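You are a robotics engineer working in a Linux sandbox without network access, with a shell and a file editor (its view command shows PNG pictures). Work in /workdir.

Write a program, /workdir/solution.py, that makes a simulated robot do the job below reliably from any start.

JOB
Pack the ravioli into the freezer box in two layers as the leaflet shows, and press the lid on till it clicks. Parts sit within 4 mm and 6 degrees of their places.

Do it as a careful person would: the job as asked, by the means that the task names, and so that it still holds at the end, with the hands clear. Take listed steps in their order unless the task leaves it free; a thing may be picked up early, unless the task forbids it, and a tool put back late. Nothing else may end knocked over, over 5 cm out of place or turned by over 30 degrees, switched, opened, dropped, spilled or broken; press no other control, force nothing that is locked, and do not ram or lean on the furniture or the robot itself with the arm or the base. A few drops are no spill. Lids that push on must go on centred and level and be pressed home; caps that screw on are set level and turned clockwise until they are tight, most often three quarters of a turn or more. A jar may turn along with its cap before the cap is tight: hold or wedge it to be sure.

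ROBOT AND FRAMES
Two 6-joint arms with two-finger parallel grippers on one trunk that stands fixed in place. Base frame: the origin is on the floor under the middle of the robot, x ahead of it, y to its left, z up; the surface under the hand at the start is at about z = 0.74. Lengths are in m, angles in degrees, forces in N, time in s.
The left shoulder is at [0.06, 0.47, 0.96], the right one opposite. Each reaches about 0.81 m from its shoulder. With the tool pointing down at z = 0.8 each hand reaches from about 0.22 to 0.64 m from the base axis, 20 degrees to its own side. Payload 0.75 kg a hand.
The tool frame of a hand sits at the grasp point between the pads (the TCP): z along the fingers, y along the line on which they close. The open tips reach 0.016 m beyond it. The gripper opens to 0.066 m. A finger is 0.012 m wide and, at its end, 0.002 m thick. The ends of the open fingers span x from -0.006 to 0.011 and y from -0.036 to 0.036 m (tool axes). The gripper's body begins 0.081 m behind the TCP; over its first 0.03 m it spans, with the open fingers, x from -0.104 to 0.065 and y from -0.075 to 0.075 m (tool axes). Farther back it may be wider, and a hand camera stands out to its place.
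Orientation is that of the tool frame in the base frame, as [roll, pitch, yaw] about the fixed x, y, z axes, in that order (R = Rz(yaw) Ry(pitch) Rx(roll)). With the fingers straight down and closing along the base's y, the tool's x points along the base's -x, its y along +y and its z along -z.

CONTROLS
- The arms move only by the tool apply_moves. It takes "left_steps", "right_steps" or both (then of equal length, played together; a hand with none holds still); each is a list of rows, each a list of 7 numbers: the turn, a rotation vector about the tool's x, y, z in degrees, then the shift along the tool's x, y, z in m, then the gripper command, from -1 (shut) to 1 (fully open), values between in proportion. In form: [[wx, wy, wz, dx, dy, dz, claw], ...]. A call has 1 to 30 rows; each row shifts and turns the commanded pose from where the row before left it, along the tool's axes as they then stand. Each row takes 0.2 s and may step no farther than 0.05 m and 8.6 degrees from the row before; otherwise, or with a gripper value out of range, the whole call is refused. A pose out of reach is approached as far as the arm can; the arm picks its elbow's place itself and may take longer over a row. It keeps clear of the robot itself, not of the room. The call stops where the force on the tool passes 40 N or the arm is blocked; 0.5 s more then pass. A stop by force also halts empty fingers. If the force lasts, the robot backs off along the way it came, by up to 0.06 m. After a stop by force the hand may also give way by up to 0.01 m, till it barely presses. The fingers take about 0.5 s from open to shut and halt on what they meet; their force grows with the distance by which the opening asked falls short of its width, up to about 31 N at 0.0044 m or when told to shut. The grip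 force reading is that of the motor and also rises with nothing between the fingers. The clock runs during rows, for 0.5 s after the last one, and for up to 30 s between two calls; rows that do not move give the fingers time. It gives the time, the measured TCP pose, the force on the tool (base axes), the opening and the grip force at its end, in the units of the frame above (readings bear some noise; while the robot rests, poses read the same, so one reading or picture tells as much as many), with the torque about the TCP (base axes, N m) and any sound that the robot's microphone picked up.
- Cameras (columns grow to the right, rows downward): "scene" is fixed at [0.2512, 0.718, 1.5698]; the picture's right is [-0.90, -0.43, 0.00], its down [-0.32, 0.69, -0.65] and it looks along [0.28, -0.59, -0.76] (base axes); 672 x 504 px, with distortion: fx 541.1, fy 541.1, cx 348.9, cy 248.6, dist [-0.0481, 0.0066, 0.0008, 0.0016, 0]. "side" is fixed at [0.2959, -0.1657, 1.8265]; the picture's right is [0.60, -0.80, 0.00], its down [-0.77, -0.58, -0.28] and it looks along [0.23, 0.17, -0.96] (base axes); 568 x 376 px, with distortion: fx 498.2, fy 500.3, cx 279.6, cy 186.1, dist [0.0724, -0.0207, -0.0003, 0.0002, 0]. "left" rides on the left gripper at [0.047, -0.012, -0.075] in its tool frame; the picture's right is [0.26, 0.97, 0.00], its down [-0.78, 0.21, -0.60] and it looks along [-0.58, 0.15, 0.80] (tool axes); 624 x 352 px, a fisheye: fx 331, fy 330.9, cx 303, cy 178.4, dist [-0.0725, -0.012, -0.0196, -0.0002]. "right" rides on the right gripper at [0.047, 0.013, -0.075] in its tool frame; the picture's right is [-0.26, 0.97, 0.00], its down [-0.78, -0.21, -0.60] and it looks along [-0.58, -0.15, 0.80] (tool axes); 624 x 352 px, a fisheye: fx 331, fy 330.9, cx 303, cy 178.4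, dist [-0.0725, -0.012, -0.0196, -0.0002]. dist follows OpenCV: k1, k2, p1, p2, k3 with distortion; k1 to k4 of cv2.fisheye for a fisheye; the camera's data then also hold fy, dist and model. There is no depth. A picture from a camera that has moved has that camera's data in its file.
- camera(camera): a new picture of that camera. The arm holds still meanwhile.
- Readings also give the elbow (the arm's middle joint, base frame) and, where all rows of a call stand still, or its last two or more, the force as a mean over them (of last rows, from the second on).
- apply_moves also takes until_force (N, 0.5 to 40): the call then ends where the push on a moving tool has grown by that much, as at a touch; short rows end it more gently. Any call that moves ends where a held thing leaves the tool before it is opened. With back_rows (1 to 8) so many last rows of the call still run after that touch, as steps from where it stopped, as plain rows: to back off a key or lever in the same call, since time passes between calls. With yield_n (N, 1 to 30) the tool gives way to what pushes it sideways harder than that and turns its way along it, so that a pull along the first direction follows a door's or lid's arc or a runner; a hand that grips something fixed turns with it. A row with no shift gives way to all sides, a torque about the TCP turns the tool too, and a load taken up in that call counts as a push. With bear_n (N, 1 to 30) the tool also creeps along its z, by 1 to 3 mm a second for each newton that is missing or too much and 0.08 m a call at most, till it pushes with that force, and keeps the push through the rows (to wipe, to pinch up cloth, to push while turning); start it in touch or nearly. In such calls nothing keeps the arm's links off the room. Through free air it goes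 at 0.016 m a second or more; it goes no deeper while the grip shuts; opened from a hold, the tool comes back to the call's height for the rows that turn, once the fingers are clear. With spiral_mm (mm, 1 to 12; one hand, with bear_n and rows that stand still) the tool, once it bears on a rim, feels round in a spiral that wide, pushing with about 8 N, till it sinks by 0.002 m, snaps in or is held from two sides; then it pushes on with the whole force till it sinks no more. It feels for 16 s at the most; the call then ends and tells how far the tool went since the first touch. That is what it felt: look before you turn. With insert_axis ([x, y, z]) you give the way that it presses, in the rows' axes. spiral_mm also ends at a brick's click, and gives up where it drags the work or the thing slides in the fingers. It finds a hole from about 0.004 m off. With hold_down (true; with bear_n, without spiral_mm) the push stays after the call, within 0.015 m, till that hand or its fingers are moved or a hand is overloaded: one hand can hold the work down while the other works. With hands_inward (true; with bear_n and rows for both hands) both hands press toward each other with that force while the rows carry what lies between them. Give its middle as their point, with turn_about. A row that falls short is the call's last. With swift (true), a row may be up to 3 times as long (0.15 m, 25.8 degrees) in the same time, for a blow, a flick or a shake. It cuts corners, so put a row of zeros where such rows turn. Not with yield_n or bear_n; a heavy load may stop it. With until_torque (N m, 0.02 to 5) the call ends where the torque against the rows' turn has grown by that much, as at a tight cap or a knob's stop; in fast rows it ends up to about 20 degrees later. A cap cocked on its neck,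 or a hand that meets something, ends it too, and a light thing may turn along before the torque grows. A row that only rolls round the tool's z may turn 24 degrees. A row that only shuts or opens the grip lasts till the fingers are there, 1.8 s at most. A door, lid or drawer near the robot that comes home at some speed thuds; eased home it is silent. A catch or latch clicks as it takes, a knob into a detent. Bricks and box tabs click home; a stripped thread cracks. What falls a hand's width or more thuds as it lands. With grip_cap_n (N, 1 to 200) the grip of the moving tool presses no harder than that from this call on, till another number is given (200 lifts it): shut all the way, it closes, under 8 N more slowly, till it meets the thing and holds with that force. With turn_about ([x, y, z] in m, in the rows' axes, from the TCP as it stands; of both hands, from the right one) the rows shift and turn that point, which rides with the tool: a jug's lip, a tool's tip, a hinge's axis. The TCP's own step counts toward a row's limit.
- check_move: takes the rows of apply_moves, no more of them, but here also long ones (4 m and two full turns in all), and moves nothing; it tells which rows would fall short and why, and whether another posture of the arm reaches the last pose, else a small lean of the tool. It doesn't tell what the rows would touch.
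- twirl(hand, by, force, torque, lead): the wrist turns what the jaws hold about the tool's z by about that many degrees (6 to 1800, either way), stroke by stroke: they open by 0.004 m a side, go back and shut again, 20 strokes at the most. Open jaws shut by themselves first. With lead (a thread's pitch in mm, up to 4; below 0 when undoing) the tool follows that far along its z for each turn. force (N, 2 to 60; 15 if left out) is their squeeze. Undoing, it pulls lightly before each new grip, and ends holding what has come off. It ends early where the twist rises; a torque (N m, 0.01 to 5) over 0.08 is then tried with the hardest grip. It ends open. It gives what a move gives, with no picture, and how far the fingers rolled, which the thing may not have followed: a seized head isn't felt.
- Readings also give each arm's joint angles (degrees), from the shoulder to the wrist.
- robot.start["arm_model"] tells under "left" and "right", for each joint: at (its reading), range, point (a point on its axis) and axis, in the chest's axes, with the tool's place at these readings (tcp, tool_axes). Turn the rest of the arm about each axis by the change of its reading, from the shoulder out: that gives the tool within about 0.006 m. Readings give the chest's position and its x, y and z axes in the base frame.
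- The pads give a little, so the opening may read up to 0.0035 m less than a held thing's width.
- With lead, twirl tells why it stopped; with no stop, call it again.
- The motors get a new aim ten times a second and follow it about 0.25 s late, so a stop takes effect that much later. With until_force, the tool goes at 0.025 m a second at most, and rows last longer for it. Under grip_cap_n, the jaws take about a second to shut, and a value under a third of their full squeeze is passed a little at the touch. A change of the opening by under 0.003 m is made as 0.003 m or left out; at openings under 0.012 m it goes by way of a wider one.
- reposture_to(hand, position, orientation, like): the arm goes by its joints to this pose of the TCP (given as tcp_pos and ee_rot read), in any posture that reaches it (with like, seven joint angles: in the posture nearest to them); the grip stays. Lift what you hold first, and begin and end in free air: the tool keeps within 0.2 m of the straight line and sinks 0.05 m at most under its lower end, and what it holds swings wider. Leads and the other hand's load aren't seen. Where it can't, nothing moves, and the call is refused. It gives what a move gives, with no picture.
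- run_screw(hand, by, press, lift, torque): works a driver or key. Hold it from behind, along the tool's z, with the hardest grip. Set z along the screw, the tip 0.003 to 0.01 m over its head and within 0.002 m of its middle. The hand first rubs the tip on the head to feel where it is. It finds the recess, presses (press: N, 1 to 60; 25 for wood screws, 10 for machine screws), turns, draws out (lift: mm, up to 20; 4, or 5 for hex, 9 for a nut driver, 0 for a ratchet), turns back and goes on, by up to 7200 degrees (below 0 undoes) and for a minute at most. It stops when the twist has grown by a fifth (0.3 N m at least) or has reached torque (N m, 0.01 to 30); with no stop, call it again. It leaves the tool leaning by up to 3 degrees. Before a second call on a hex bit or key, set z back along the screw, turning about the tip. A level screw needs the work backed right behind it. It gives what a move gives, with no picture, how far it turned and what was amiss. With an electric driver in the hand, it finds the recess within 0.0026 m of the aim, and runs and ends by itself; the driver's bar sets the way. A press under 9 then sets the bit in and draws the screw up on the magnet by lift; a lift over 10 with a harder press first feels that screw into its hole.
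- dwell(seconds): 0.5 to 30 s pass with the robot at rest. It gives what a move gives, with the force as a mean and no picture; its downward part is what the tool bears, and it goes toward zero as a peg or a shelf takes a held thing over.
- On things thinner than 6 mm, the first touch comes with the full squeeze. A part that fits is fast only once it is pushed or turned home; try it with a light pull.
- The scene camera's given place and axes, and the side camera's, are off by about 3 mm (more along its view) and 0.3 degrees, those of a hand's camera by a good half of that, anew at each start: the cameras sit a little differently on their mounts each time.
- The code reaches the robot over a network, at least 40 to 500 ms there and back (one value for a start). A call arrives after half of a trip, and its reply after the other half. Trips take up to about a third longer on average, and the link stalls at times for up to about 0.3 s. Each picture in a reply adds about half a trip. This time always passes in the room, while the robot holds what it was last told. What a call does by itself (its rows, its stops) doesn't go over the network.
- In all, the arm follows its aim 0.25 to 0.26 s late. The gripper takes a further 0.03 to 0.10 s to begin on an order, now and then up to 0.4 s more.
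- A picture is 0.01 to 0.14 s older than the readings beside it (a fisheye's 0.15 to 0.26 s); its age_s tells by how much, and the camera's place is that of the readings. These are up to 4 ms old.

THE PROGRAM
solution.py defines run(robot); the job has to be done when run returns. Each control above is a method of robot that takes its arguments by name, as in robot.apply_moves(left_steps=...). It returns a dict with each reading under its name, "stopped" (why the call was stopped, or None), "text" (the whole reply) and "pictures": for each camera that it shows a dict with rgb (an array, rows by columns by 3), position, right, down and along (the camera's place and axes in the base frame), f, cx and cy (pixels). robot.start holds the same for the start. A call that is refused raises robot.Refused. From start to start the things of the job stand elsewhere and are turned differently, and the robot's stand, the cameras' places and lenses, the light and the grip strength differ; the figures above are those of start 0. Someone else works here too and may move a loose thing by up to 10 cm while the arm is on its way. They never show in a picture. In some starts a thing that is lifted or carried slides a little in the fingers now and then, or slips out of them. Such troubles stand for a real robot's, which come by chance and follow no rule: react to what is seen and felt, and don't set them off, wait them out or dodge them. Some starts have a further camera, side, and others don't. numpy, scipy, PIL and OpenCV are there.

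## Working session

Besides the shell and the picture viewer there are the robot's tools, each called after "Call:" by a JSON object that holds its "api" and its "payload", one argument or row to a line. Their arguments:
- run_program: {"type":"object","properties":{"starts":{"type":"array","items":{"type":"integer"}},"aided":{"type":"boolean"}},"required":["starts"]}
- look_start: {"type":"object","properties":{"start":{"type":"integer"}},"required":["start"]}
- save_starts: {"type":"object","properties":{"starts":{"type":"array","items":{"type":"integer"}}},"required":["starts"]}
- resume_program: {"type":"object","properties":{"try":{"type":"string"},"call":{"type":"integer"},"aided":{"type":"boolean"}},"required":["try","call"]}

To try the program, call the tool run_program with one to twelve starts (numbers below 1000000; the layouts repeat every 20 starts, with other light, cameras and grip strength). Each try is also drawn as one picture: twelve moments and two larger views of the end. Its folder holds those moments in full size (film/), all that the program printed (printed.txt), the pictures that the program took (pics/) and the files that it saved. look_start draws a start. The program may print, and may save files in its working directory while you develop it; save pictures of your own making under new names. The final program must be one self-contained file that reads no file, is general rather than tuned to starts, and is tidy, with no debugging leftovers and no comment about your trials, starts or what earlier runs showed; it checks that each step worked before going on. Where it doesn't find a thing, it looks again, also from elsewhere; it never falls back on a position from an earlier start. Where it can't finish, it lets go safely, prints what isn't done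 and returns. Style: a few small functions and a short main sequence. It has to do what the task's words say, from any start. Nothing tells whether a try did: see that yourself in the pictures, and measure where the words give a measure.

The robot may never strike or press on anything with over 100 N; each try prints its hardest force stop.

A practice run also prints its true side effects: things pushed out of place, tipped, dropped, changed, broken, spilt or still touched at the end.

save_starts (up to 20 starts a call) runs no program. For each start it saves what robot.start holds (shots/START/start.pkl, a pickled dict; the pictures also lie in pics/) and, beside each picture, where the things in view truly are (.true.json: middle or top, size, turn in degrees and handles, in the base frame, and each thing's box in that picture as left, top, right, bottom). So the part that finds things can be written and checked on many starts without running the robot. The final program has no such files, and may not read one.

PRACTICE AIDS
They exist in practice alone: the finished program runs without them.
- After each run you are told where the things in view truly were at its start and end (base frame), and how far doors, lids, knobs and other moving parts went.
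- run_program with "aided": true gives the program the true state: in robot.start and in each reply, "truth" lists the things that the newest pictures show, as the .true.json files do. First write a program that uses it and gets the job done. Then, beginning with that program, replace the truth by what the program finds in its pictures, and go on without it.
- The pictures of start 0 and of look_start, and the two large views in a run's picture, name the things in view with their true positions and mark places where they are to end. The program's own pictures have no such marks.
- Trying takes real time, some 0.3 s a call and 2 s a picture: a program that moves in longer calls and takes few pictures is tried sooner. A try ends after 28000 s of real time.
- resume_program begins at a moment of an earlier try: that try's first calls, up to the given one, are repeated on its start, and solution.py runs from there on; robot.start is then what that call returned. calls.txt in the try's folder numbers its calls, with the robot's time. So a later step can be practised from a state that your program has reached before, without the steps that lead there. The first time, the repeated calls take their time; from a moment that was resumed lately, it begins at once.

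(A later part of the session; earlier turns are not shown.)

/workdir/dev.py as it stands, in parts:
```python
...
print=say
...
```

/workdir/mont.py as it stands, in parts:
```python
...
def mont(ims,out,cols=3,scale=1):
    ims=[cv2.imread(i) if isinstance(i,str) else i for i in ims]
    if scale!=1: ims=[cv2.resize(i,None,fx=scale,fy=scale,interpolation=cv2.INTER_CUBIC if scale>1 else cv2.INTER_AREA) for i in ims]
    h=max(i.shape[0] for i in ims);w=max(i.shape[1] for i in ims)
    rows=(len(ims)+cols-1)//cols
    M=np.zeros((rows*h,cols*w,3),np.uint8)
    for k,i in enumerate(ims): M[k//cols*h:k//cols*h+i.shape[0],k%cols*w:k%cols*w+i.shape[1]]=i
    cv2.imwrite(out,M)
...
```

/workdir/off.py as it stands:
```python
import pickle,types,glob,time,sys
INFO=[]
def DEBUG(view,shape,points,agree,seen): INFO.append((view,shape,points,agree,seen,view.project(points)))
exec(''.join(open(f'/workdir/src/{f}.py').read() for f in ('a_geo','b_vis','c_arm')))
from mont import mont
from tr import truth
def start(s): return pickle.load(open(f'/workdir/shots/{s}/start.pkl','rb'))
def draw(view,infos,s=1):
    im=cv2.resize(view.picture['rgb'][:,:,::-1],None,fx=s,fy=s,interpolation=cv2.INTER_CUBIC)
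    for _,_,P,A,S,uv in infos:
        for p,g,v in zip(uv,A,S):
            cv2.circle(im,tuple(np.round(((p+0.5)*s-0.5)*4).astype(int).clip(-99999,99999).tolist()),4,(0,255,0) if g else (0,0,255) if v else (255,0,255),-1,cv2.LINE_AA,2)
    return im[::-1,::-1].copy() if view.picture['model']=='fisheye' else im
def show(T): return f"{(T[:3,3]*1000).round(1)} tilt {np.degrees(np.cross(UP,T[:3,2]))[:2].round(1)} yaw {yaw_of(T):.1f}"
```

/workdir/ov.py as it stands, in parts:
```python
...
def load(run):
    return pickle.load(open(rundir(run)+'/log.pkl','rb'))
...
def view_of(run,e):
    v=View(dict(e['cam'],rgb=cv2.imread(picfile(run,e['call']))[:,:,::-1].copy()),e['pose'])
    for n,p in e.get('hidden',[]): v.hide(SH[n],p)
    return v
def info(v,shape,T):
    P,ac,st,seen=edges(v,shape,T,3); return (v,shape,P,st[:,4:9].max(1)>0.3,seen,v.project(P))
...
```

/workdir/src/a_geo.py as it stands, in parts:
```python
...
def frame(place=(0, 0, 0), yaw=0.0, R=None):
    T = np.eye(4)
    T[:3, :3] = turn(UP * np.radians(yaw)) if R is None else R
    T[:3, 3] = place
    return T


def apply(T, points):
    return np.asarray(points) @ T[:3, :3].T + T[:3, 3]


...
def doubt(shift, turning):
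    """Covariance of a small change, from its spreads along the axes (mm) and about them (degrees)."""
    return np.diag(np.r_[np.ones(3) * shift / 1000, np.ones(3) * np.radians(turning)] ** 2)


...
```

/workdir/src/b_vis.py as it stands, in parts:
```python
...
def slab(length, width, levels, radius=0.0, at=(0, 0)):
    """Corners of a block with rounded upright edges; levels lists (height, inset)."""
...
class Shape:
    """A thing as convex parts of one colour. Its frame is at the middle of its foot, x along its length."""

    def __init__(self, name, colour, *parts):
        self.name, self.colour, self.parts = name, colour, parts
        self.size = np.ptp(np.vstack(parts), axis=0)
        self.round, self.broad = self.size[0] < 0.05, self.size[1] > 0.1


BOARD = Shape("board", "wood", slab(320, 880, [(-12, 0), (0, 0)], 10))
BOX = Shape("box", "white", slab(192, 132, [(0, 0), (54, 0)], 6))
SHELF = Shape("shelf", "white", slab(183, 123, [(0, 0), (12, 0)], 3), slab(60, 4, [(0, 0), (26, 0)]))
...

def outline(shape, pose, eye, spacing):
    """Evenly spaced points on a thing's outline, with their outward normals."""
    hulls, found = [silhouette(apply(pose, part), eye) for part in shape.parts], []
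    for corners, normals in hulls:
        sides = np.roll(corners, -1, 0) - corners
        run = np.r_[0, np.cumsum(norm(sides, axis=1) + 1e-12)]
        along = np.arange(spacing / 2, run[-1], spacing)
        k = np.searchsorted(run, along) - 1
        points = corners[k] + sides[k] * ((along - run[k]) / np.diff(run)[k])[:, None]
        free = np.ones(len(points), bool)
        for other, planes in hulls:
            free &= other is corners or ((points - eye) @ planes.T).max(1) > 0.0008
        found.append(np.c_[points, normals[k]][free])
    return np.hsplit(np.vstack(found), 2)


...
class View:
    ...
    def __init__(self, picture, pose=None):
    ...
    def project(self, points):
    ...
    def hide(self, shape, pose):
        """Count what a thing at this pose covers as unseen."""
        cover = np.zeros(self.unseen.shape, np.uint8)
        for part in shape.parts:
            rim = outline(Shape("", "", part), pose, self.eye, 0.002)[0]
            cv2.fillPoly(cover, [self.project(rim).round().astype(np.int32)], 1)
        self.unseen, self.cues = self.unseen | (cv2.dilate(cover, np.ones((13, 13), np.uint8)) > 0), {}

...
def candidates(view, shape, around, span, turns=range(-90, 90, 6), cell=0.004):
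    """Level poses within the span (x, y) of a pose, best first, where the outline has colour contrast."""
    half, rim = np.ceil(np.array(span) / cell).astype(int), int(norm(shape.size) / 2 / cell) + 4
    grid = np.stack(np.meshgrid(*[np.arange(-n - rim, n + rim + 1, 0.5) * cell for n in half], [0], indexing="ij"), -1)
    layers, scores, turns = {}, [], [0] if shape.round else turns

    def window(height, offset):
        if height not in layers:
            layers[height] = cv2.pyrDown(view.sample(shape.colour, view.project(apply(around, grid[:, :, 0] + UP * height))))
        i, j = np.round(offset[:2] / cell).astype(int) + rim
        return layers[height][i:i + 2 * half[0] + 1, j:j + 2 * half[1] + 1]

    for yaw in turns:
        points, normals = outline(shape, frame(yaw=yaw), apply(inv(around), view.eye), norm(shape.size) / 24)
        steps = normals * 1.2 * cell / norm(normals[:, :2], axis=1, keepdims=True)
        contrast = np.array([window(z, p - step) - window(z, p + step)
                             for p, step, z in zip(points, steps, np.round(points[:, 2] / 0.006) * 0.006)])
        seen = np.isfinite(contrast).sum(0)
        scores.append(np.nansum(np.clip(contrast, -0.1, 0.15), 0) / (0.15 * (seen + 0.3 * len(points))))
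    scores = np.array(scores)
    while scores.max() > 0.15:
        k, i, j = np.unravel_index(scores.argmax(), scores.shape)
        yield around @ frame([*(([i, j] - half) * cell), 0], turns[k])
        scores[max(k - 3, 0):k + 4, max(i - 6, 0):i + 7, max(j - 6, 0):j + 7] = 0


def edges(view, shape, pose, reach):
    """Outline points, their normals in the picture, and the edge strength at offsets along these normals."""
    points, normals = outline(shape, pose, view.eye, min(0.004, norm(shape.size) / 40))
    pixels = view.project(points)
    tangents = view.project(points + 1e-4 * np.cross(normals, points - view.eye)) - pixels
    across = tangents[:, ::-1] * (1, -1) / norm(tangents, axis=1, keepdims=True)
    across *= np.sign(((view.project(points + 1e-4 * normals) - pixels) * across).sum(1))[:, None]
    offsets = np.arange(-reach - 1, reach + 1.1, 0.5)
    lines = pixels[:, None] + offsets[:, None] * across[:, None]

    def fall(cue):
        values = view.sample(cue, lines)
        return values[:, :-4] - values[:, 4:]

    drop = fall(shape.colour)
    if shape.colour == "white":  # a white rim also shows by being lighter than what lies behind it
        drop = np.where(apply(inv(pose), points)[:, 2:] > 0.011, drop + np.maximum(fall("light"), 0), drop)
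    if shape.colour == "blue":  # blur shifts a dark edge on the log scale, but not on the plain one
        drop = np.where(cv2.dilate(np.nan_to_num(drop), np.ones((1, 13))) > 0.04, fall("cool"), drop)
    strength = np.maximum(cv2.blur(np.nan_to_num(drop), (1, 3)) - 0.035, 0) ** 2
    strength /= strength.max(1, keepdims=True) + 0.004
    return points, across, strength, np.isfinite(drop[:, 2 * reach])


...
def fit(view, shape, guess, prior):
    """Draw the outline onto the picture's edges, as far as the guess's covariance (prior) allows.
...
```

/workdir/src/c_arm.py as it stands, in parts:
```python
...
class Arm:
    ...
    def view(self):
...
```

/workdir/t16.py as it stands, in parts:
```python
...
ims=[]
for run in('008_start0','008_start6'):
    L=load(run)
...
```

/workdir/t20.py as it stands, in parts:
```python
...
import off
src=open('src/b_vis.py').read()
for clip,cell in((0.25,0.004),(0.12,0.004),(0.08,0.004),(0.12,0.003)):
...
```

Call:
{"api": "run_program", "payload": {
  "starts": [0,5],
  "aided": true
}}

```text
start 0: the program ran to its end; ended at 167 s after 108 calls; force stops 0; side effects: fb cross0 is still touched; fb cross0 does not stay where it was left; picture: runs/011_start0/film.png
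truly, at the start (base frame, m): freezer box middle [0.575, 0.0, 0.779], turned -90.0 degrees; long divider middle [0.4, 0.0, 0.763], turned -90.0 degrees; short divider middle [0.445, 0.078, 0.763], turned -90.0 degrees; short divider middle [0.445, -0.078, 0.763], turned -90.0 degrees; box shelf middle [0.447, -0.26, 0.765], turned -88.0 degrees; orange raviolo middle [0.489, 0.452, 0.757], turned -160.0 degrees; orange raviolo middle [0.544, 0.244, 0.761], turned 120.0 degrees; orange raviolo middle [0.735, 0.334, 0.749], turned -34.0 degrees; orange raviolo middle [0.629, 0.168, 0.761], turned -177.0 degrees; orange raviolo middle [0.524, 0.355, 0.761], turned -66.0 degrees; orange raviolo middle [0.605, 0.321, 0.761], turned 90.0 degrees; green raviolo middle [0.382, 0.254, 0.761], turned 86.0 degrees; pink raviolo middle [0.516, 0.16, 0.761], turned -31.0 degrees; green raviolo middle [0.65, 0.248, 0.761], turned -51.0 degrees; green raviolo middle [0.388, 0.178, 0.761], turned -20.0 degrees; pink raviolo middle [0.378, 0.366, 0.761], turned 53.0 degrees
truly, at the end (base frame, m): freezer box middle [0.581, -0.303, 0.779], turned -90.0 degrees; long divider middle [0.581, -0.303, 0.767], turned -90.0 degrees; short divider middle [0.577, -0.276, 0.828], turned -157.0 degrees; short divider middle [0.581, -0.334, 0.767], turned -180.0 degrees; box shelf middle [0.447, -0.26, 0.765], turned -88.0 degrees; orange raviolo middle [0.489, 0.452, 0.757], turned -160.0 degrees; orange raviolo middle [0.544, 0.244, 0.761], turned 120.0 degrees; orange raviolo middle [0.735, 0.334, 0.749], turned -34.0 degrees; orange raviolo middle [0.629, 0.168, 0.761], turned -177.0 degrees; orange raviolo middle [0.524, 0.355, 0.761], turned -66.0 degrees; orange raviolo middle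 [0.605, 0.321, 0.761], turned 90.0 degrees; green raviolo middle [0.382, 0.254, 0.761], turned 86.0 degrees; pink raviolo middle [0.516, 0.16, 0.761], turned -31.0 degrees; green raviolo middle [0.65, 0.248, 0.761], turned -51.0 degrees; green raviolo middle [0.388, 0.178, 0.761], turned -20.0 degrees; pink raviolo middle [0.378, 0.366, 0.761], turned 54.0 degrees
[63] seated [-0.2  1.5  3. ] t[ 0.3 -0.1] y-0.1
[91] seated [-1.5  0.7  1.6] t[0.3 0.5] y-0.1
[108] call last):
  File "solution.py", line 751, in run
    try: _run(_Proxy(robot))
         ~~~~^^^^^^^^^^^^^^^
  File "solution.py", line 690, in run
    fit_divider(R,box,Thing(R,SHORT,R.board@frame((-0.08,0.078,0),90)),frame((0.031,0,0.002),90)); mark('short2')
    ~~~~~~~~~~~^^^^^^^^^^^^^^^^^^^^^^^^^^^^^^^^^^^^^^^^^^^^^^^^^^^^^^^^^^^^^^^^^^^^^^^^^^^^^^^^^^
  File "solution.py", line 659, in fit_divider
    approach(arm, box, raised(slot @ slant, 0.064) @ inv(arm.held))
    ~~~~~~~~^^^^^^^^^^^^^^^^^^^^^^^^^^^^^^^^^^^^^^^^^^^^^^^^^^^^^^^
  File "solution.py", line 565, in approach
    raise Trouble(f"the {thing.shape.name} is not where it was")
<run_path>.Trouble: the box is not where it was

[108] END clock 166.7

start 5: the program ran to its end; ended at 85 s after 51 calls; force stops 0; side effects: fb long is still touched; picture: runs/011_start5/film.png
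truly, at the start (base frame, m): freezer box middle [0.459, -0.087, 0.779], turned 78.0 degrees; long divider middle [0.3, -0.05, 0.763], turned -90.0 degrees; short divider middle [0.345, 0.028, 0.763], turned -90.0 degrees; short divider middle [0.345, -0.128, 0.763], turned -90.0 degrees; box shelf middle [0.347, -0.31, 0.765], turned -88.0 degrees; orange raviolo middle [0.283, 0.308, 0.761], turned 160.0 degrees; orange raviolo middle [0.392, 0.311, 0.761], turned 13.0 degrees; orange raviolo middle [0.56, 0.423, 0.749], turned 121.0 degrees; orange raviolo middle [0.557, 0.093, 0.761], turned 72.0 degrees; orange raviolo middle [0.474, 0.274, 0.761], turned -66.0 degrees; orange raviolo middle [0.632, 0.221, 0.749], turned 7.0 degrees; green raviolo middle [0.315, 0.22, 0.761], turned -135.0 degrees; pink raviolo middle [0.396, 0.119, 0.761], turned -26.0 degrees; green raviolo middle [0.55, 0.198, 0.761], turned -51.0 degrees; green raviolo middle [0.285, 0.104, 0.761], turned -23.0 degrees; pink raviolo middle [0.462, 0.385, 0.761], turned 143.0 degrees
truly, at the end (base frame, m): freezer box middle [0.493, -0.358, 0.779], turned 87.0 degrees; long divider middle [0.492, -0.355, 0.825], turned -75.0 degrees; short divider middle [0.345, 0.028, 0.763], turned -90.0 degrees; short divider middle [0.345, -0.128, 0.763], turned -90.0 degrees; box shelf middle [0.347, -0.31, 0.765], turned -88.0 degrees; orange raviolo middle [0.283, 0.308, 0.761], turned 160.0 degrees; orange raviolo middle [0.392, 0.311, 0.761], turned 13.0 degrees; orange raviolo middle [0.56, 0.423, 0.749], turned 121.0 degrees; orange raviolo middle [0.557, 0.093, 0.761], turned 72.0 degrees; orange raviolo middle [0.474, 0.274, 0.761], turned -66.0 degrees; orange raviolo middle [0.632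, 0.221, 0.749], turned 7.0 degrees; green raviolo middle [0.315, 0.22, 0.761], turned -135.0 degrees; pink raviolo middle [0.396, 0.119, 0.761], turned -26.0 degrees; green raviolo middle [0.55, 0.198, 0.761], turned -51.0 degrees; green raviolo middle [0.285, 0.104, 0.761], turned -23.0 degrees; pink raviolo middle [0.462, 0.385, 0.761], turned 143.0 degrees
[51] Traceback (most recent call last):
  File "solution.py", line 751, in run
    try: _run(_Proxy(robot))
         ~~~~^^^^^^^^^^^^^^^
  File "solution.py", line 688, in run
    fit_divider(R,box,Thing(R,LONG,R.board@frame((-0.125,0,0),90)),frame((0,0,0.002))); mark('long')
    ~~~~~~~~~~~^^^^^^^^^^^^^^^^^^^^^^^^^^^^^^^^^^^^^^^^^^^^^^^^^^^^^^^^^^^^^^^^^^^^^^^
  File "solution.py", line 659, in fit_divider
    approach(arm, box, raised(slot @ slant, 0.064) @ inv(arm.held))
    ~~~~~~~~^^^^^^^^^^^^^^^^^^^^^^^^^^^^^^^^^^^^^^^^^^^^^^^^^^^^^^^
  File "solution.py", line 565, in approach
    raise Trouble(f"the {thing.shape.name} is not where it was")
<run_path>.Trouble: the box is not where it was

[51] END clock 85.1
```

```bash
cd /workdir && grep -v '^      mv' runs/011_start0/dev.txt | cut -c1-190 | head -62; grep -B1 -A3 'spot#51' runs/011_start5/dev.txt | cut -c1-190; python3 - <<'E'
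from ov import *
ims=[]
for run,calls in(('011_start0',(52,59,63,91,108)),('011_start5',(51,))):
    L=load(run); cs=sorted(set(e['call'] for e in L if e['shape']=='box'))
    for c in calls:
        c=min(cs,key=lambda x:abs(x-c)); e=[e for e in L if e['call']==c and e['shape']=='box'][0]; v=view_of(run,e)
        im=draw(v,[info(v,BOX,e['T'])]); cv2.putText(im,str(c),(4,18),0,0.6,(0,255,255),2); ims.append(im)
mont(ims,'v/a.png',3)
E
```

```text
   spot#3 lid  [ 604.3 -263.8  752. ] t[0. 0.] y91.4 [0.93, 0.93, 0.93, 0.92, 0.93, 0.53, 0.5, 0.41, 0.26, 0.45] inn[22.9  4.2 -6. ]  E[ 0.4 -0.5 -0.1 -1.4  0.  -0. ]
   spot#5 lid  [ 609.  -261.2  752. ] t[0. 0.] y91.2 [0.77, 0.77, 0.77, 0.4, 0.35, 0.77, 0.77, 0.31, 0.39, 0.36] inn[-0.7  1.2  3.4]  E[ 0.3 -0.2 -0.  -1.5 -1.3 -0. ]
   spot#7 lid  [ 611.1 -261.   752. ] t[-0.  0.] y91.0 [0.75, 0.75, 0.75, 0.33, 0.36, 0.27, 0.32, 0.38, 0.32, 0.36] inn[ 1.1 -0.3  1.2]  E[ 0.5 -0.1 -0.1 -1.7 -1.6  0.3]
   grip#9 right 0.0000 {'grip_cap_n': 31} -> w 0.0133 F 31.0 at [ 611.2 -261.2  765.4] hd -89.0 lean -0.3 roll -0.1
   grip#12 right 0.0333 {} -> w 0.0331 F 0.1 at [ 492.2 -548.2  753.7] hd -0.3 lean 0.0 roll 0.1
   grip#14 right 0.0660 {} -> w 0.0661 F 0.2 at [ 492.1 -547.4  814.9] hd -0.3 lean 0.1 roll 0.1
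== lid parked call 14 clock 28.2
   spot#16 box  [578.4   1.6 751.7] t[-0.  0.] y91.4 [0.9, 0.9, 0.9, 0.54, 0.9, 0.53, 0.39, 0.44, 0.46, 0.43] inn[22.5  3.1 -1.1] TRUE [575   0 779] y-90 t0 E[ 0.8 -0.2  0.  -1.8 -1.7  0.2]
   spot#18 box  [579.7   1.  751.7] t[0. 0.] y89.7 [0.54, 0.53, 0.53, 0.23, 0.41, 0.1, 0.24] inn[ 2.7 -3.4 -2.1] TRUE [575   0 779] y-90 t0 E[ 0.9 -0.2 -0.1 -1.8 -1.6  2. ]
   spot#20 box  [579.7   1.  751.7] t[0. 0.] y89.7 [0.52, 0.52, 0.52, 0.03, 0.52, 0.08, 0.51, 0.21, 0.12] inn[ 0.  -0.  -0.1] TRUE [575   0 779] y-90 t0 E[ 0.9 -0.2 -0.1 -1.8 -1.6  2. ]
   grip#25 right 0.0000 {'grip_cap_n': 31} -> w 0.0023 F 31.1 at [580. -95. 786.] hd -0.4 lean 25.3 roll -0.4
   grip#28 right 0.0223 {} -> w 0.0224 F 0.1 at [ 588.9 -395.2  787.7] hd -0.2 lean 25.2 roll 0.3
   grip#30 right 0.0660 {} -> w 0.0657 F 0.0 at [ 591.4 -394.5  852.6] hd -0.5 lean 25.8 roll 0.6
   spot#32 box  [ 587.8 -300.8  752. ] t[0. 0.] y90.1 [0.92, 0.92, 0.92, 0.92, 0.58, 0.54, 0.47, 0.42, 0.31, 0.21] inn[-0.4 -0.9  0. ] TRUE [ 583 -303  779] y-90 t0 E[ 0.9 -0.2 -0.1 -1.9 -1.
== box brought call 32 clock 59.4
   spot#34 long divider  [403.4   1.  752. ] t[ 0. -0.] y89.7 [1.0, 1.0, 1.0, 0.82, 0.76, 0.81, 0.79, 0.77, 0.72, 0.68] inn[11.6  4.8  0. ] TRUE [400   0 763] y-90 t0
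   spot#37 long divider  [403.9   0.9 752. ] t[-0.  0.] y89.7 [0.83, 0.81, 0.76, 0.65, 0.78, 0.67, 0.53, 0.53] inn[ 0.4 -0.1 -0.1] TRUE [400   0 763] y-90 t0
   spot#39 long divider  [404.1   0.6 751.9] t[-0.  0.] y89.5 [0.62, 0.71, 0.71, 0.61, 0.43, 0.59, 0.49] inn[-0.1 -0.4 -0. ] TRUE [400   0 763] y-90 t0
   grip#47 right 0.0000 {'grip_cap_n': 31} -> w 0.0023 F 31.2 at [405.6   1.2 763.8] hd -90.6 lean -5.0 roll 0.2
   hand#49 long divider sc 0.63 d[-0.  -0.3 -0.2] r[-0.  -0.1  0. ]
   hand#49 long divider sc 0.63 d[ 0.1 -0.2 -1.5] r[ 0.  -0.3 -0. ]
   hand#51 long divider sc 0.50 d[-0.  -0.1 -0. ] r[ 0.  -0.1  0. ]
   hand#51 long divider sc 0.50 d[-0.1 -0.1 -0.1] r[ 0.  -0.8  0. ]
   spot#51 box  [ 587.3 -300.7  751.3] t[ 0. -0.] y90.3 [0.51, 0.52, 0.5, 0.46, 0.35, 0.53, 0.55, 0.52, 0.54, 0.29] inn[ 0.7 -0.2 -2. ] TRUE [ 583 -303  779] y-90 t0 E[ 1.  -0.3 -0.1 -2.  -1
   hand#56 long divider sc 0.40 d[-0. -0. -0.] r[ 0.  -0.1  0. ]
   hand#56 long divider sc 0.40 d[-0.1 -0.   0.1] r[ 0.  -0.8  0. ]
   spot#56 box  [ 588.4 -301.3  751.7] t[-0.  0.] y90.6 [0.47, 0.5, 0.13, 0.54, 0.22, 0.16, 0.3, 0.39, 0.38, 0.16] inn[ 0.2 -0.5  1.5] TRUE [ 583 -303  779] y-90 t0 E[ 1.  -0.2 -0.2 -2.1 -1.
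   hand#63 long divider sc 0.33 d[-0.  0.  0.] r[ 0. -0.  0.]
   hand#63 long divider sc 0.36 d[-0.   0.   0.1] r[ 0. -0.  0.]
   spot#63 box NOT SEEN [ 588.4 -301.3  751.7] t[-0.  0.] y90.6 [0.18, 0.26, 0.19, 0.18, 0.32, 0.34, 0.34, 0.32, 0.21, 0.29] inn[-0.8  0.   0.9] TRUE [ 582 -304  779] y-90 t0 E[ 1.  -0.2 -0.
seated [-0.2  1.5  3. ] t[ 0.3 -0.1] y-0.1
   grip#64 right 0.0143 {} -> w 0.0141 F 0.1 at [ 588.8 -300.7  767. ] hd -89.3 lean -5.4 roll -0.0
   grip#66 right 0.0660 {} -> w 0.0661 F 0.0 at [ 589.6 -302.3  836.5] hd -89.6 lean -4.9 roll 0.0
   spot#67 box  [ 588.5 -301.7  751.8] t[-0.  0.] y90.4 [0.62, 0.63, 0.3, 0.55, 0.56, 0.63, 0.41, 0.26, 0.4, 0.63] inn[-0.8 -0.6  0.7] TRUE [ 582 -304  779] y-90 t0 E[ 1.  -0.2 -0.2 -2.1 -1.
== long call 67 clock 105.2
   spot#69 short divider  [449.  -77.5 752. ] t[ 0. -0.] y90.2 [1.0, 1.0, 1.0, 0.73, 0.58, 0.72, 0.52, 0.47, 0.12, 0.22] inn[12.   4.6  0.1] TRUE [445 -78 763] y-90 t0
   spot#71 short divider  [449.4 -77.1 751.8] t[-0. -0.] y89.9 [0.93, 0.94, 0.94, 0.82, 0.81, 0.86, 0.83, 0.74, 0.7] inn[ 1.  -0.  -0.2] TRUE [445 -78 763] y-90 t0
   spot#73 short divider  [449.4 -77.1 751.8] t[-0. -0.] y89.8 [0.94, 0.95, 0.92, 0.82, 0.79, 0.84, 0.75] inn[ 0.  -0.1 -0.1] TRUE [445 -78 763] y-90 t0
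   grip#78 right 0.0000 {'grip_cap_n': 31} -> w 0.0023 F 31.2 at [448.8 -91.5 763.3] hd 89.9 lean 0.1 roll 0.0
   hand#80 short divider sc 0.74 d[-0.  -0.3 -0.2] r[-0. -0. -0.]
   hand#80 short divider sc 0.73 d[ 0.  -0.2 -1.7] r[ 0.   0.1 -0. ]
   hand#82 short divider sc 0.63 d[-0. -0. -0.] r[ 0. -0.  0.]
   hand#82 short divider sc 0.62 d[-0.  -0.  -0.1] r[ 0.  -0.1 -0. ]
   spot#82 box  [ 588.4 -301.6  751.9] t[-0.  0.] y90.5 [0.73, 0.72, 0.72, 0.58, 0.28, 0.51, 0.54, 0.72, 0.2, 0.48] inn[-0.6  0.8  0.3] TRUE [ 582 -304  779] y-90 t0 E[ 1.1 -0.2 -0.2 -2.1 -1
   hand#87 short divider sc 0.65 d[-0. -0. -0.] r[ 0. -0.  0.]
   hand#87 short divider sc 0.65 d[-0.  -0.  -0.2] r[ 0.  -0.3  0. ]
   spot#87 box  [ 588.4 -301.7  752. ] t[-0. -0.] y90.5 [0.46, 0.44, 0.34, 0.28, 0.55, 0.13, 0.19, 0.29, 0.37, 0.25] inn[ 0.2 -0.1  0.8] TRUE [ 583 -304  779] y-90 t0 E[ 1.1 -0.2 -0.2 -2.1 -
   hand#91 short divider sc 0.43 d[-0.  -0.1 -0. ] r[-0. -0.  0.]
   hand#91 short divider sc 0.42 d[-0.1 -0.  -0.5] r[-0.  -0.7  0. ]
   spot#91 box  [ 588.  -301.8  752.1] t[-0. -0.] y90.4 [0.57, 0.51, 0.16, 0.29, 0.28, 0.26, 0.2, 0.17, 0.16] inn[-0.6 -0.1  0.7] TRUE [ 581 -303  779] y-90 t0 E[ 1.1 -0.1 -0.4 -2.1 -1.4  2.
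seated [-1.5  0.7  1.6] t[0.3 0.5] y-0.1
   grip#92 right 0.0143 {} -> w 0.0141 F 0.1 at [ 571.8 -331.9  767.1] hd 0.5 lean -0.7 roll 0.2
   grip#94 right 0.0660 {} -> w 0.0661 F 0.1 at [ 574.6 -331.1  840.8] hd 0.4 lean -0.1 roll 0.2
   spot#95 box  [ 588.2 -302.1  752. ] t[0. 0.] y90.3 [0.67, 0.71, 0.71, 0.61, 0.46, 0.35, 0.17, 0.51, 0.37, 0.33] inn[-1.1  0.3 -0.3] TRUE [ 581 -303  779] y-90 t0 E[ 1.1 -0.2 -0.2 -2.2 -1.
== short1 call 95 clock 146.1
   spot#97 short divider  [449.6  79.  752. ] t[-0. -0.] y90.1 [1.0, 1.0, 1.0, 0.72, 0.69, 0.53, 0.52, 0.43, 0.08, 0.14] inn[12.5  4.7  0. ] TRUE [445  78 763] y-90 t0
   spot#99 short divider  [448.9  79.  752.1] t[-0. -0.] y90.1 [0.76, 0.75, 0.63, 0.73, 0.67, 0.41, 0.53, 0.53, 0.62] inn[-0.7 -0.1  0. ] TRUE [445  78 763] y-90 t0
   spot#101 short divider  [448.5  78.9 752. ] t[-0. -0.] y90.0 [0.76, 0.76, 0.6, 0.76, 0.64, 0.47, 0.42, 0.59, 0.76, 0.33] inn[-0.4 -0.1 -0.2] TRUE [445  78 763] y-90 t0
   grip#104 right 0.0000 {'grip_cap_n': 31} -> w 0.0023 F 30.4 at [448.6  64.4 763.8] hd -269.9 lean 24.9 roll 0.1
   hand#106 short divider sc 0.64 d[-0.7 -0.2 -0.1] r[ 0.1 -0.1  0.1]
   hand#106 short divider sc 0.68 d[-3.2 -0.2 -0.6] r[ 0.1 -1.8  0. ]
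   hand#108 short divider sc 0.38 d[-0.6 -0.1  0. ] r[ 0.1 -0.1  0.1]
   hand#51 long divider sc 0.28 d[-0.3 -0.1  0.1] r[ 0.1 -1.3 -0. ]
   spot#51 box NOT SEEN [ 501.  -347.5  751.9] t[-0.  0.] y89.8 [0.22, 0.22, 0.51, 0.43, 0.43, 0.41, 0.33, 0.16, 0.22, 0.18] inn[-1.8 -0.3 -0.1] TRUE [ 493 -358  779] y87 t0 E[ 0.4 -0.  -0.5
Traceback (most recent call last):
  File "solution.py", line 751, in run
    try: _run(_Proxy(robot))
```

View /workdir/v/a.png

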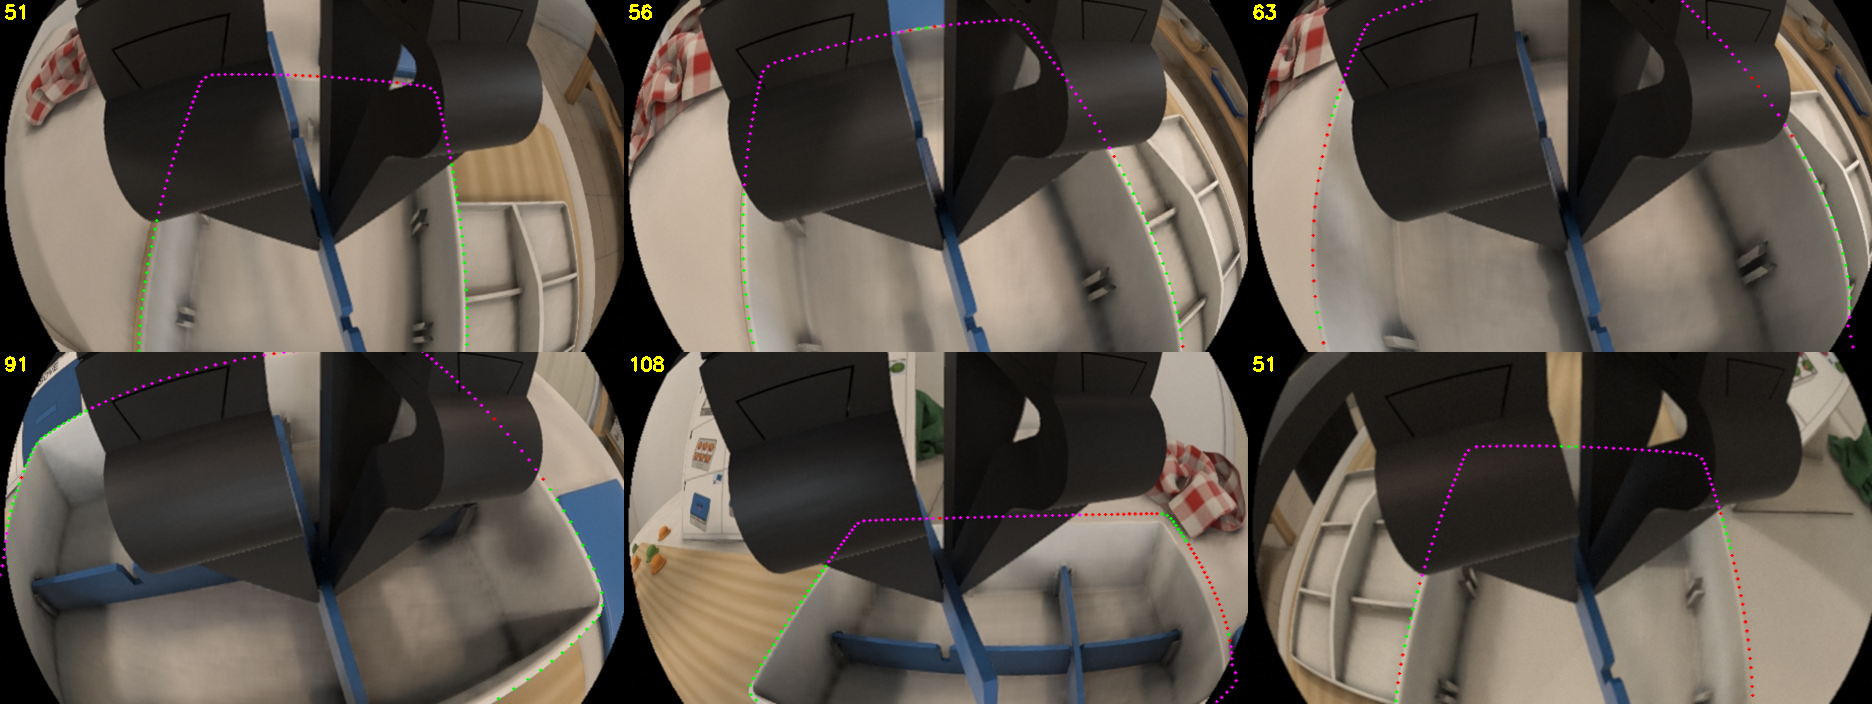

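```bash
cd /workdir && cat > t23.py <<'E'
from ov import *
rows=[]
for run,calls in(('011_start0',(16,32,51,56,63,67,82,108)),('011_start5',(51,)),('008_start6',(48,54,60))):
    L=load(run); cs=sorted(set(e['call'] for e in L if e['shape']=='box'))
    for c in calls:
        c=min(cs,key=lambda x:abs(x-c)); E=[e for e in L if e['call']==c and e['shape']=='box']; e=E[0]; v=view_of(run,e); T=e['T']
        strips=[]
        for (a,n,h,l) in(((1,0),(0,1),66,90),((0,1),(-1,0),96,60),((-1,0),(0,-1),66,90),((0,-1),(1,0),96,60)):
            s=np.arange(-l,l,0.4); d=np.arange(-10,8,0.25)
            P=(s[None,:,None]*np.r_[a,0]+(h+d)[:,None,None]*np.r_[n,0]+[0,0,54])/1000
            im=cv2.remap(v.picture['rgb'][:,:,::-1].copy(),v.project(apply(T,P)).astype(np.float32),None,cv2.INTER_LINEAR)
            im=np.clip((im.astype(float)-70)*1.8,0,255).astype(np.uint8); im[[30,40],:12]=(0,0,255); strips+=[im,np.full((72,6,3),(255,0,0),np.uint8)]
        r=np.hstack(strips); cv2.putText(r,str(c),(14,18),0,0.6,(0,255,255),2); rows+=[r,np.full((3,r.shape[1],3),(255,0,0),np.uint8)]
cv2.imwrite('v/a.png',np.vstack(rows))
E
python3 t23.py
```

```text
(no output)
```

View /workdir/v/a.png

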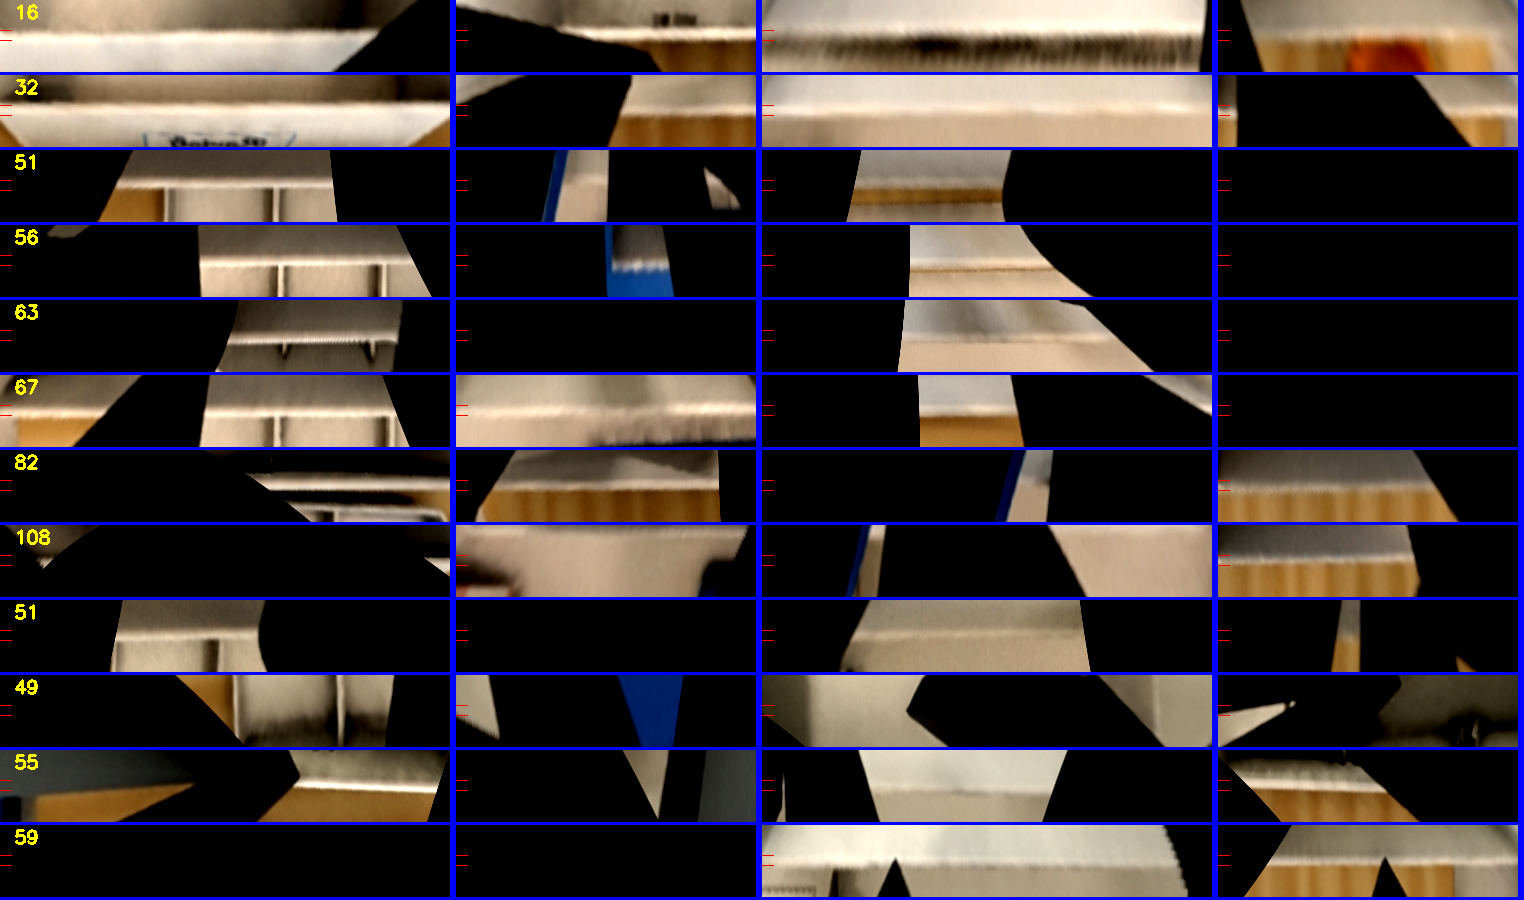

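```bash
cd /workdir && python3 - <<'E'
s=open('src/b_vis.py').read()
s=s.replace('''    def __init__(self, name, colour, *parts):
        self.name, self.colour, self.parts = name, colour, parts
''','''    def __init__(self, name, colour, *parts, mouth=None):
        self.name, self.colour, self.parts, self.mouth = name, colour, parts, mouth
''')
s=s.replace("slab(192, 132, [(0, 0), (54, 0)], 6))","slab(192, 132, [(0, 0), (54, 0)], 6), mouth=slab(187, 127, [(54, 0)], 3.5))")
s=s.replace("def outline(shape, pose, eye, spacing):","def outline(parts, pose, eye, spacing):").replace("for part in shape.parts], []","for part in parts], []")
s=s.replace('outline(Shape("", "", part), pose','outline([part], pose').replace("outline(shape, frame(yaw=yaw)","outline(shape.parts, frame(yaw=yaw)")
s=s.replace('''    points, normals = outline(shape, pose, view.eye, min(0.004, norm(shape.size) / 40))
''','''    points, normals = outline(shape.parts, pose, view.eye, min(0.004, norm(shape.size) / 40))
    outer = len(points)
    if shape.mouth is not None:
        inner, outward = outline([shape.mouth], pose, view.eye, 0.004)
        points, normals = np.r_[points, inner], np.r_[normals, -outward]
''')
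s=s.replace('''    if shape.colour == "white":  # a white rim also shows by being lighter than what lies behind it
        drop = np.where(apply(inv(pose), points)[:, 2:] > 0.011, drop + np.maximum(fall("light"), 0), drop)
''','''    if shape.colour == "white":  # a white rim also shows by being lighter than what lies beside it
        lighter = np.maximum(fall("light"), 0) * (apply(inv(pose), points)[:, 2:] > 0.011)
        drop = np.r_[(drop + lighter)[:outer], 1.5 * lighter[outer:]]
''')
open('src/b_vis.py','w').write(s)
E
cat > t24.py <<'E'
from ov import *
src=open('src/b_vis.py').read()
V=[]
for run in('011_start0','011_start5'):
    L=load(run)
    for c in sorted(set(e['call'] for e in L if e['shape']=='box')):
        e=[e for e in L if e['call']==c and e['shape']=='box'][0]; V.append((c,e,view_of(run,e)))
for lw,thr,sat in((1,0.035,0.004),(1.5,0.035,0.004),(2,0.035,0.004),(1.5,0.025,0.003)):
    ns=dict(globals()); exec(src.replace('np.maximum(fall("light"), 0) *',f'{lw}*np.maximum(fall("light"), 0) *').replace("- 0.035, 0)",f"- {thr}, 0)").replace("+ 0.004\n",f"+ {sat}\n"),ns); f=ns['fit']
    print(lw,thr,sat); out=[[],[],[],[],[]]
    for c,e,v in V:
        p=e['prior']; F=f(v,ns['BOX'],e['guess'],p); S=f(v,ns['BOX'],e['guess'],p+doubt((4,4,0),(0,0,2)))
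        if p[0,0]>1e-4: p=doubt(1,0.3)
        diag=[f(v,ns['BOX'],frame(d)@F.pose,p).share for d in((.03,.02,0),(-.02,.03,0),(.02,-.03,0),(-.03,-.02,0))]
        al=[f(v,ns['BOX'],frame(d)@F.pose,p).share for d in((.03,0,0),(0,.03,0),(0,-.03,0),(-.03,0,0))]
        for o,x in zip(out,(c,F.share*100,S.share*100,max(diag)*100,max(al)*100)): o.append(int(x))
    for n,o in zip(('call ','still','shake','diag ','along'),out): print('  ',n,' '.join(f'{x:3d}' for x in o))
c,e,v=[x for x in V if x[0]==108][0]
F=fit(v,BOX,e['guess'],doubt((6,6,4),(1.5,1.5,2))); print(F.share,F.change[:3]*1000,np.degrees(F.change[3:]),np.sqrt(np.diag(e['prior']))*[1e3,1e3,1e3,57,57,57],np.sqrt(np.diag(F.doubt))*[1e3,1e3,1e3,57,57,57])
E
python3 t24.py
```

```text
1 0.035 0.004
   call   16  18  20  32  51  56  63  67  82  87  91  95 108  18  20  22  37  51
   still  62  35  30  75  40  42  25  64  71  51  43  56  28  29  59  60  73  24
   shake  62  34  30  75  40  44  28  60  70  52  46  60  30  31  59  60  73  26
   diag   13   8   2   8   8  16  17  10   5  10   3   4   4   5   7   2   6  15
   along  42  23  16  43  43  44  32  32  56  31  25  35  26  20  40  13  44  25
1.5 0.035 0.004
   call   16  18  20  32  51  56  63  67  82  87  91  95 108  18  20  22  37  51
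   still  66  42  32  78  42  48  34  68  71  57  50  61  29  32  62  66  76  43
   shake  66  40  32  78  43  49  30  68  70  55  49  68  34  31  62  66  76  43
   diag   18  15   2  17   9  21  18  11   5  12   4   6   6   7   8   4  15  15
   along  45  26  17  45  44  48  39  35  57  33  25  36  26  21  44  14  46  41
2 0.035 0.004
   call   16  18  20  32  51  56  63  67  82  87  91  95 108  18  20  22  37  51
   still  68  43  35  80  51  51  37  71  70  59  52  70  28  30  66  67  77  46
   shake  68  42  35  80  50  53  34  72  70  57  51  73  36  30  67  68  77  46
   diag   20  19   4  30   9  25  21  14   6  13   6  13   7  16  10   4  22  16
   along  48  27  23  48  50  51  42  39  57  36  25  42  29  28  46  15  48  44
1.5 0.025 0.003
   call   16  18  20  32  51  56  63  67  82  87  91  95 108  18  20  22  37  51
   still  68  46  34  79  50  51  37  70  71  58  49  70  28  30  66  67  77  46
   shake  68  45  34  79  50  51  35  72  70  59  48  75  36  30  67  67  77  46
   diag   19  17   4  30   9  25  21  12   6  13   5  13   7  16   9   4  20  15
   along  47  27  22  47  49  51  41  38  57  36  26  41  29  26  46  15  48  43
0.5340599455040872 [-1.05306017  2.11039647 -3.96184019] [0.44059002 0.44180031 0.00720005] [0.89703216 0.71943359 0.65559414 0.32542381 0.30592458 0.31580665] [0.87425646 0.68580799 0.37603486 0.88623825 0.55958399 0.55175072]
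```

```bash
cd /workdir && for r in 007_start6 008_start6; do echo $r; python3 - <<E
from ov import *
L=load('$r'); last=None
for e in L:
    t=[t for t in e['truth'] or [] if t['name']=='freezer box']
    if t and e['call']!=last: print(e['call'],'cam',(e['pose'][:3,3]*1000).round(),t[0]['centre'],t[0]['yaw']); last=e['call']
E
done 2>&1 | cut -c1-100 | awk 'NR<=32'; sed -n 1,14p runs/010_start47/calls.txt | cut -c1-200; cat runs/011_start0/pics/$(ls runs/011_start0/pics | grep right.json | tail -1) | tr -d '\n ' | cut -c1-600
```

```text
007_start6
0 cam [ -52. -330. 1702.] [0.462, -0.011, 0.779] -135.0
2 cam [ 326.  334. 1003.] [0.462, -0.011, 0.779] -135.0
4 cam [ 348. -279. 1001.] [0.462, -0.011, 0.779] -135.0
7 cam [ 472. -292.  914.] [0.462, -0.011, 0.779] -135.0
9 cam [ 474. -290.  876.] [0.462, -0.011, 0.779] -135.0
13 cam [ 473. -291.  894.] [0.462, -0.011, 0.779] -135.0
20 cam [381. -62. 991.] [0.462, -0.011, 0.779] -135.0
23 cam [372. -41. 934.] [0.461, -0.058, 0.779] -136.0
008_start6
0 cam [ -52. -330. 1702.] [0.462, -0.011, 0.779] -135.0
4 cam [ 348. -278. 1003.] [0.462, -0.011, 0.779] -135.0
5 cam [ 347. -278. 1001.] [0.462, -0.011, 0.779] -135.0
8 cam [ 474. -289.  913.] [0.462, -0.011, 0.779] -135.0
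10 cam [ 475. -289.  875.] [0.462, -0.011, 0.779] -135.0
16 cam [ 477. -291.  894.] [0.462, -0.011, 0.779] -135.0
23 cam [375. -57. 988.] [0.462, -0.011, 0.779] -135.0
26 cam [371. -41. 935.] [0.462, -0.011, 0.779] -135.0
28 cam [373. -38. 894.] [0.462, -0.011, 0.779] -135.0
38 cam [376. -39. 912.] [0.462, -0.011, 0.813] -135.0
40 cam [ 438. -401.  914.] [0.477, -0.318, 0.817] -90.0
46 cam [ 391. -339. 1004.] [0.478, -0.321, 0.779] -89.0
49 cam [ 527. -258.  920.] [0.5, -0.286, 0.779] -89.0
52 cam [ 532. -393.  924.] [0.5, -0.286, 0.779] -89.0
55 cam [ 466. -208.  923.] [0.5, -0.286, 0.779] -89.0
57 cam [ 446. -349.  923.] [0.5, -0.286, 0.779] -89.0
59 cam [ 470. -264.  897.] [0.5, -0.286, 0.779] -89.0
61 cam [ 487. -327.  915.] [0.5, -0.286, 0.779] -89.0
63 cam [ 485. -301.  925.] [0.5, -0.286, 0.779] -89.0
65 cam [ 452. -239.  915.] [0.5, -0.286, 0.779] -89.0
67 cam [ 273. -283. 1006.] [0.5, -0.286, 0.779] -89.0
69 cam [260. -57. 999.] [0.5, -0.286, 0.779] -89.0
1 2.7 s apply_moves
2 6.1 s apply_moves
3 6.1 s camera
4 10.0 s apply_moves
5 10.0 s camera
6 13.8 s apply_moves
7 14.9 s apply_moves
8 15.0 s camera
9 18.1 s apply_moves
10 19.3 s apply_moves
11 19.4 s camera
12 26.1 s apply_moves
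13 27.3 s apply_moves
14 28.5 s apply_moves
{"position":[0.4892,-0.3083,0.8925],"right":[-0.1701,0.9762,0.135],"down":[0.5359,-0.0233,0.844],"along":[0.827,0.2159,-0.5191],"f":331.0,"cx":303.0,"cy":178.4,"fy":330.9,"dist":[-0.0725,-0.012,-0.0196,-0.0002],"model":"fisheye","age_s":0.223}
```

```bash
cd /workdir && cat >> t19.py <<'E'
    res=Y-A@x; T=[float(l.split()[1]) for l in open(f'runs/{run}/calls.txt')]
    slow=np.array([T[r['call']-2]-T[r['call']-3]<1.5 for r in rec])
    print('   slow',slow.sum(),res[slow].mean(0),res[slow].std(0),'\n   fast',res[~slow].mean(0),res[~slow].std(0),'max',abs(res).max(0),'lat',np.mean([T[r['call']-1]-T[r['call']-2] for r in rec]).round(2))
E
python3 t19.py | grep -v "('joint"; grep -B3 -A1 'hand#108' runs/011_start0/dev.txt | head -8 | cut -c1-200; grep -A14 'spot#56' runs/011_start0/dev.txt | grep mv | cut -c1-200
```

```text
010_start25 60 mean [-0.18 -0.39 -0.77  2.8  -1.33 -1.85] sd [3.88 3.1  3.85 0.46 0.52 0.47]
   slow 39 [ 0.02 -0.04  0.07 -0.03 -0.12 -0.02] [0.43 0.46 0.47 0.25 0.37 0.13] 
   fast [-0.14  0.04 -0.14 -0.15 -0.08  0.04] [0.47 0.57 0.57 0.24 0.25 0.19] max [1.54 1.62 1.84 0.66 1.97 0.45] lat 0.1
010_start47 60 mean [ 0.11  0.06  1.45 -0.46  0.78  2.81] sd [4.16 3.06 1.58 0.63 0.56 0.33]
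   slow 40 [ 0.02  0.05  0.12  0.04  0.04 -0.02] [0.36 0.59 0.53 0.29 0.31 0.14] 
   fast [ 0.   -0.09 -0.27  0.01 -0.12  0.03] [0.54 0.54 1.52 0.28 0.24 0.41] max [1.33 2.12 4.44 1.25 0.85 1.02] lat 0.05
010_start29 60 mean [ 0.05 -0.09 -0.1   0.66  0.39  1.72] sd [1.55 1.75 0.99 0.42 0.42 0.21]
   slow 35 [ 0.05 -0.1  -0.    0.02  0.02  0.  ] [0.35 0.48 0.43 0.23 0.23 0.11] 
   fast [-0.07  0.13 -0.02  0.09 -0.09 -0.  ] [0.37 0.53 0.49 0.17 0.24 0.14] max [0.97 1.64 1.43 0.62 0.56 0.35] lat 0.18
   hand#106 short divider sc 0.64 d[-0.7 -0.2 -0.1] r[ 0.1 -0.1  0.1]
   hand#106 short divider sc 0.68 d[-3.2 -0.2 -0.6] r[ 0.1 -1.8  0. ]
      mv#107 r to [ 574.2 -277.2  829.4] hd 24.5 lean 24.8 roll 0.0 off [-6.5 -2.1 -0. ] r[ 0.9  0.5 -0.4] F[-0.4, -0.4, 0.8] st 0.00
   hand#108 short divider sc 0.38 d[-0.6 -0.1  0. ] r[ 0.1 -0.1  0.1]
   hand#108 short divider sc 0.47 d[-2.6 -0.1  0. ] r[ 0.1 -2.   0. ]
   spot#108 box NOT SEEN [ 588.2 -302.1  752. ] t[0. 0.] y90.3 [0.3, 0.41, 0.42, 0.35, 0.22, 0.52, 0.44, 0.26, 0.14, 0.15] inn[-0.6 -0.8 -0.4] TRUE [ 581 -303  779] y-90 t0 E[ 1.1 -0.1 -0.3 -2.  -1.6 
      mv#57 r to [ 588.8 -300.6  795.2] hd -89.3 lean -5.2 roll -0.0 off [1.9 1.2 4.4] r[ 0.2 -0.3 -0.1] F[-6.3, -2.0, 0.0] st 0.10
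      mv#58 r to [ 588.8 -300.6  795.2] hd -89.3 lean -5.2 roll -0.0 off [-0.5 -0.6 -1.6] r[-0.1 -0.1 -0. ] F[1.5, 1.0, 0.6] st 0.10
      mv#59 r to [ 588.8 -300.6  795.2] hd -89.3 lean -5.2 roll -0.0 off [1.2 0.  1.8] r[-0.  -0.1  0.1] F[-7.1, -2.0, 0.0] st 0.10
      mv#60 r to [ 588.8 -300.6  795.2] hd -89.3 lean -5.2 roll -0.0 off [-0.5 -0.3 -1.4] r[-0.1  0.1 -0.3] F[2.6, 0.7, 0.7] st 0.10
      mv#61 r to [ 588.8 -300.6  795.2] hd -89.3 lean -5.2 roll -0.0 off [-0.3  0.7  0. ] r[0.1 0.2 0.1] F[-2.9, -0.7, -0.5] st 0.10
      mv#62 r to [ 588.8 -300.6  767.2] hd -89.3 lean -5.2 roll -0.0 off [-0.2 -0.3  0.9] r[ 0.1  0.2 -0.1] F[0.8, -0.8, 2.1] st 0.05
      mv#65 r to [ 588.8 -300.7  837. ] hd -89.3 lean -5.4 roll -0.0 off [ 0.5 -1.7 -1. ] r[-0.5 -0.  -0.3] F[0.8, 0.9, -3.5] st 0.21
```

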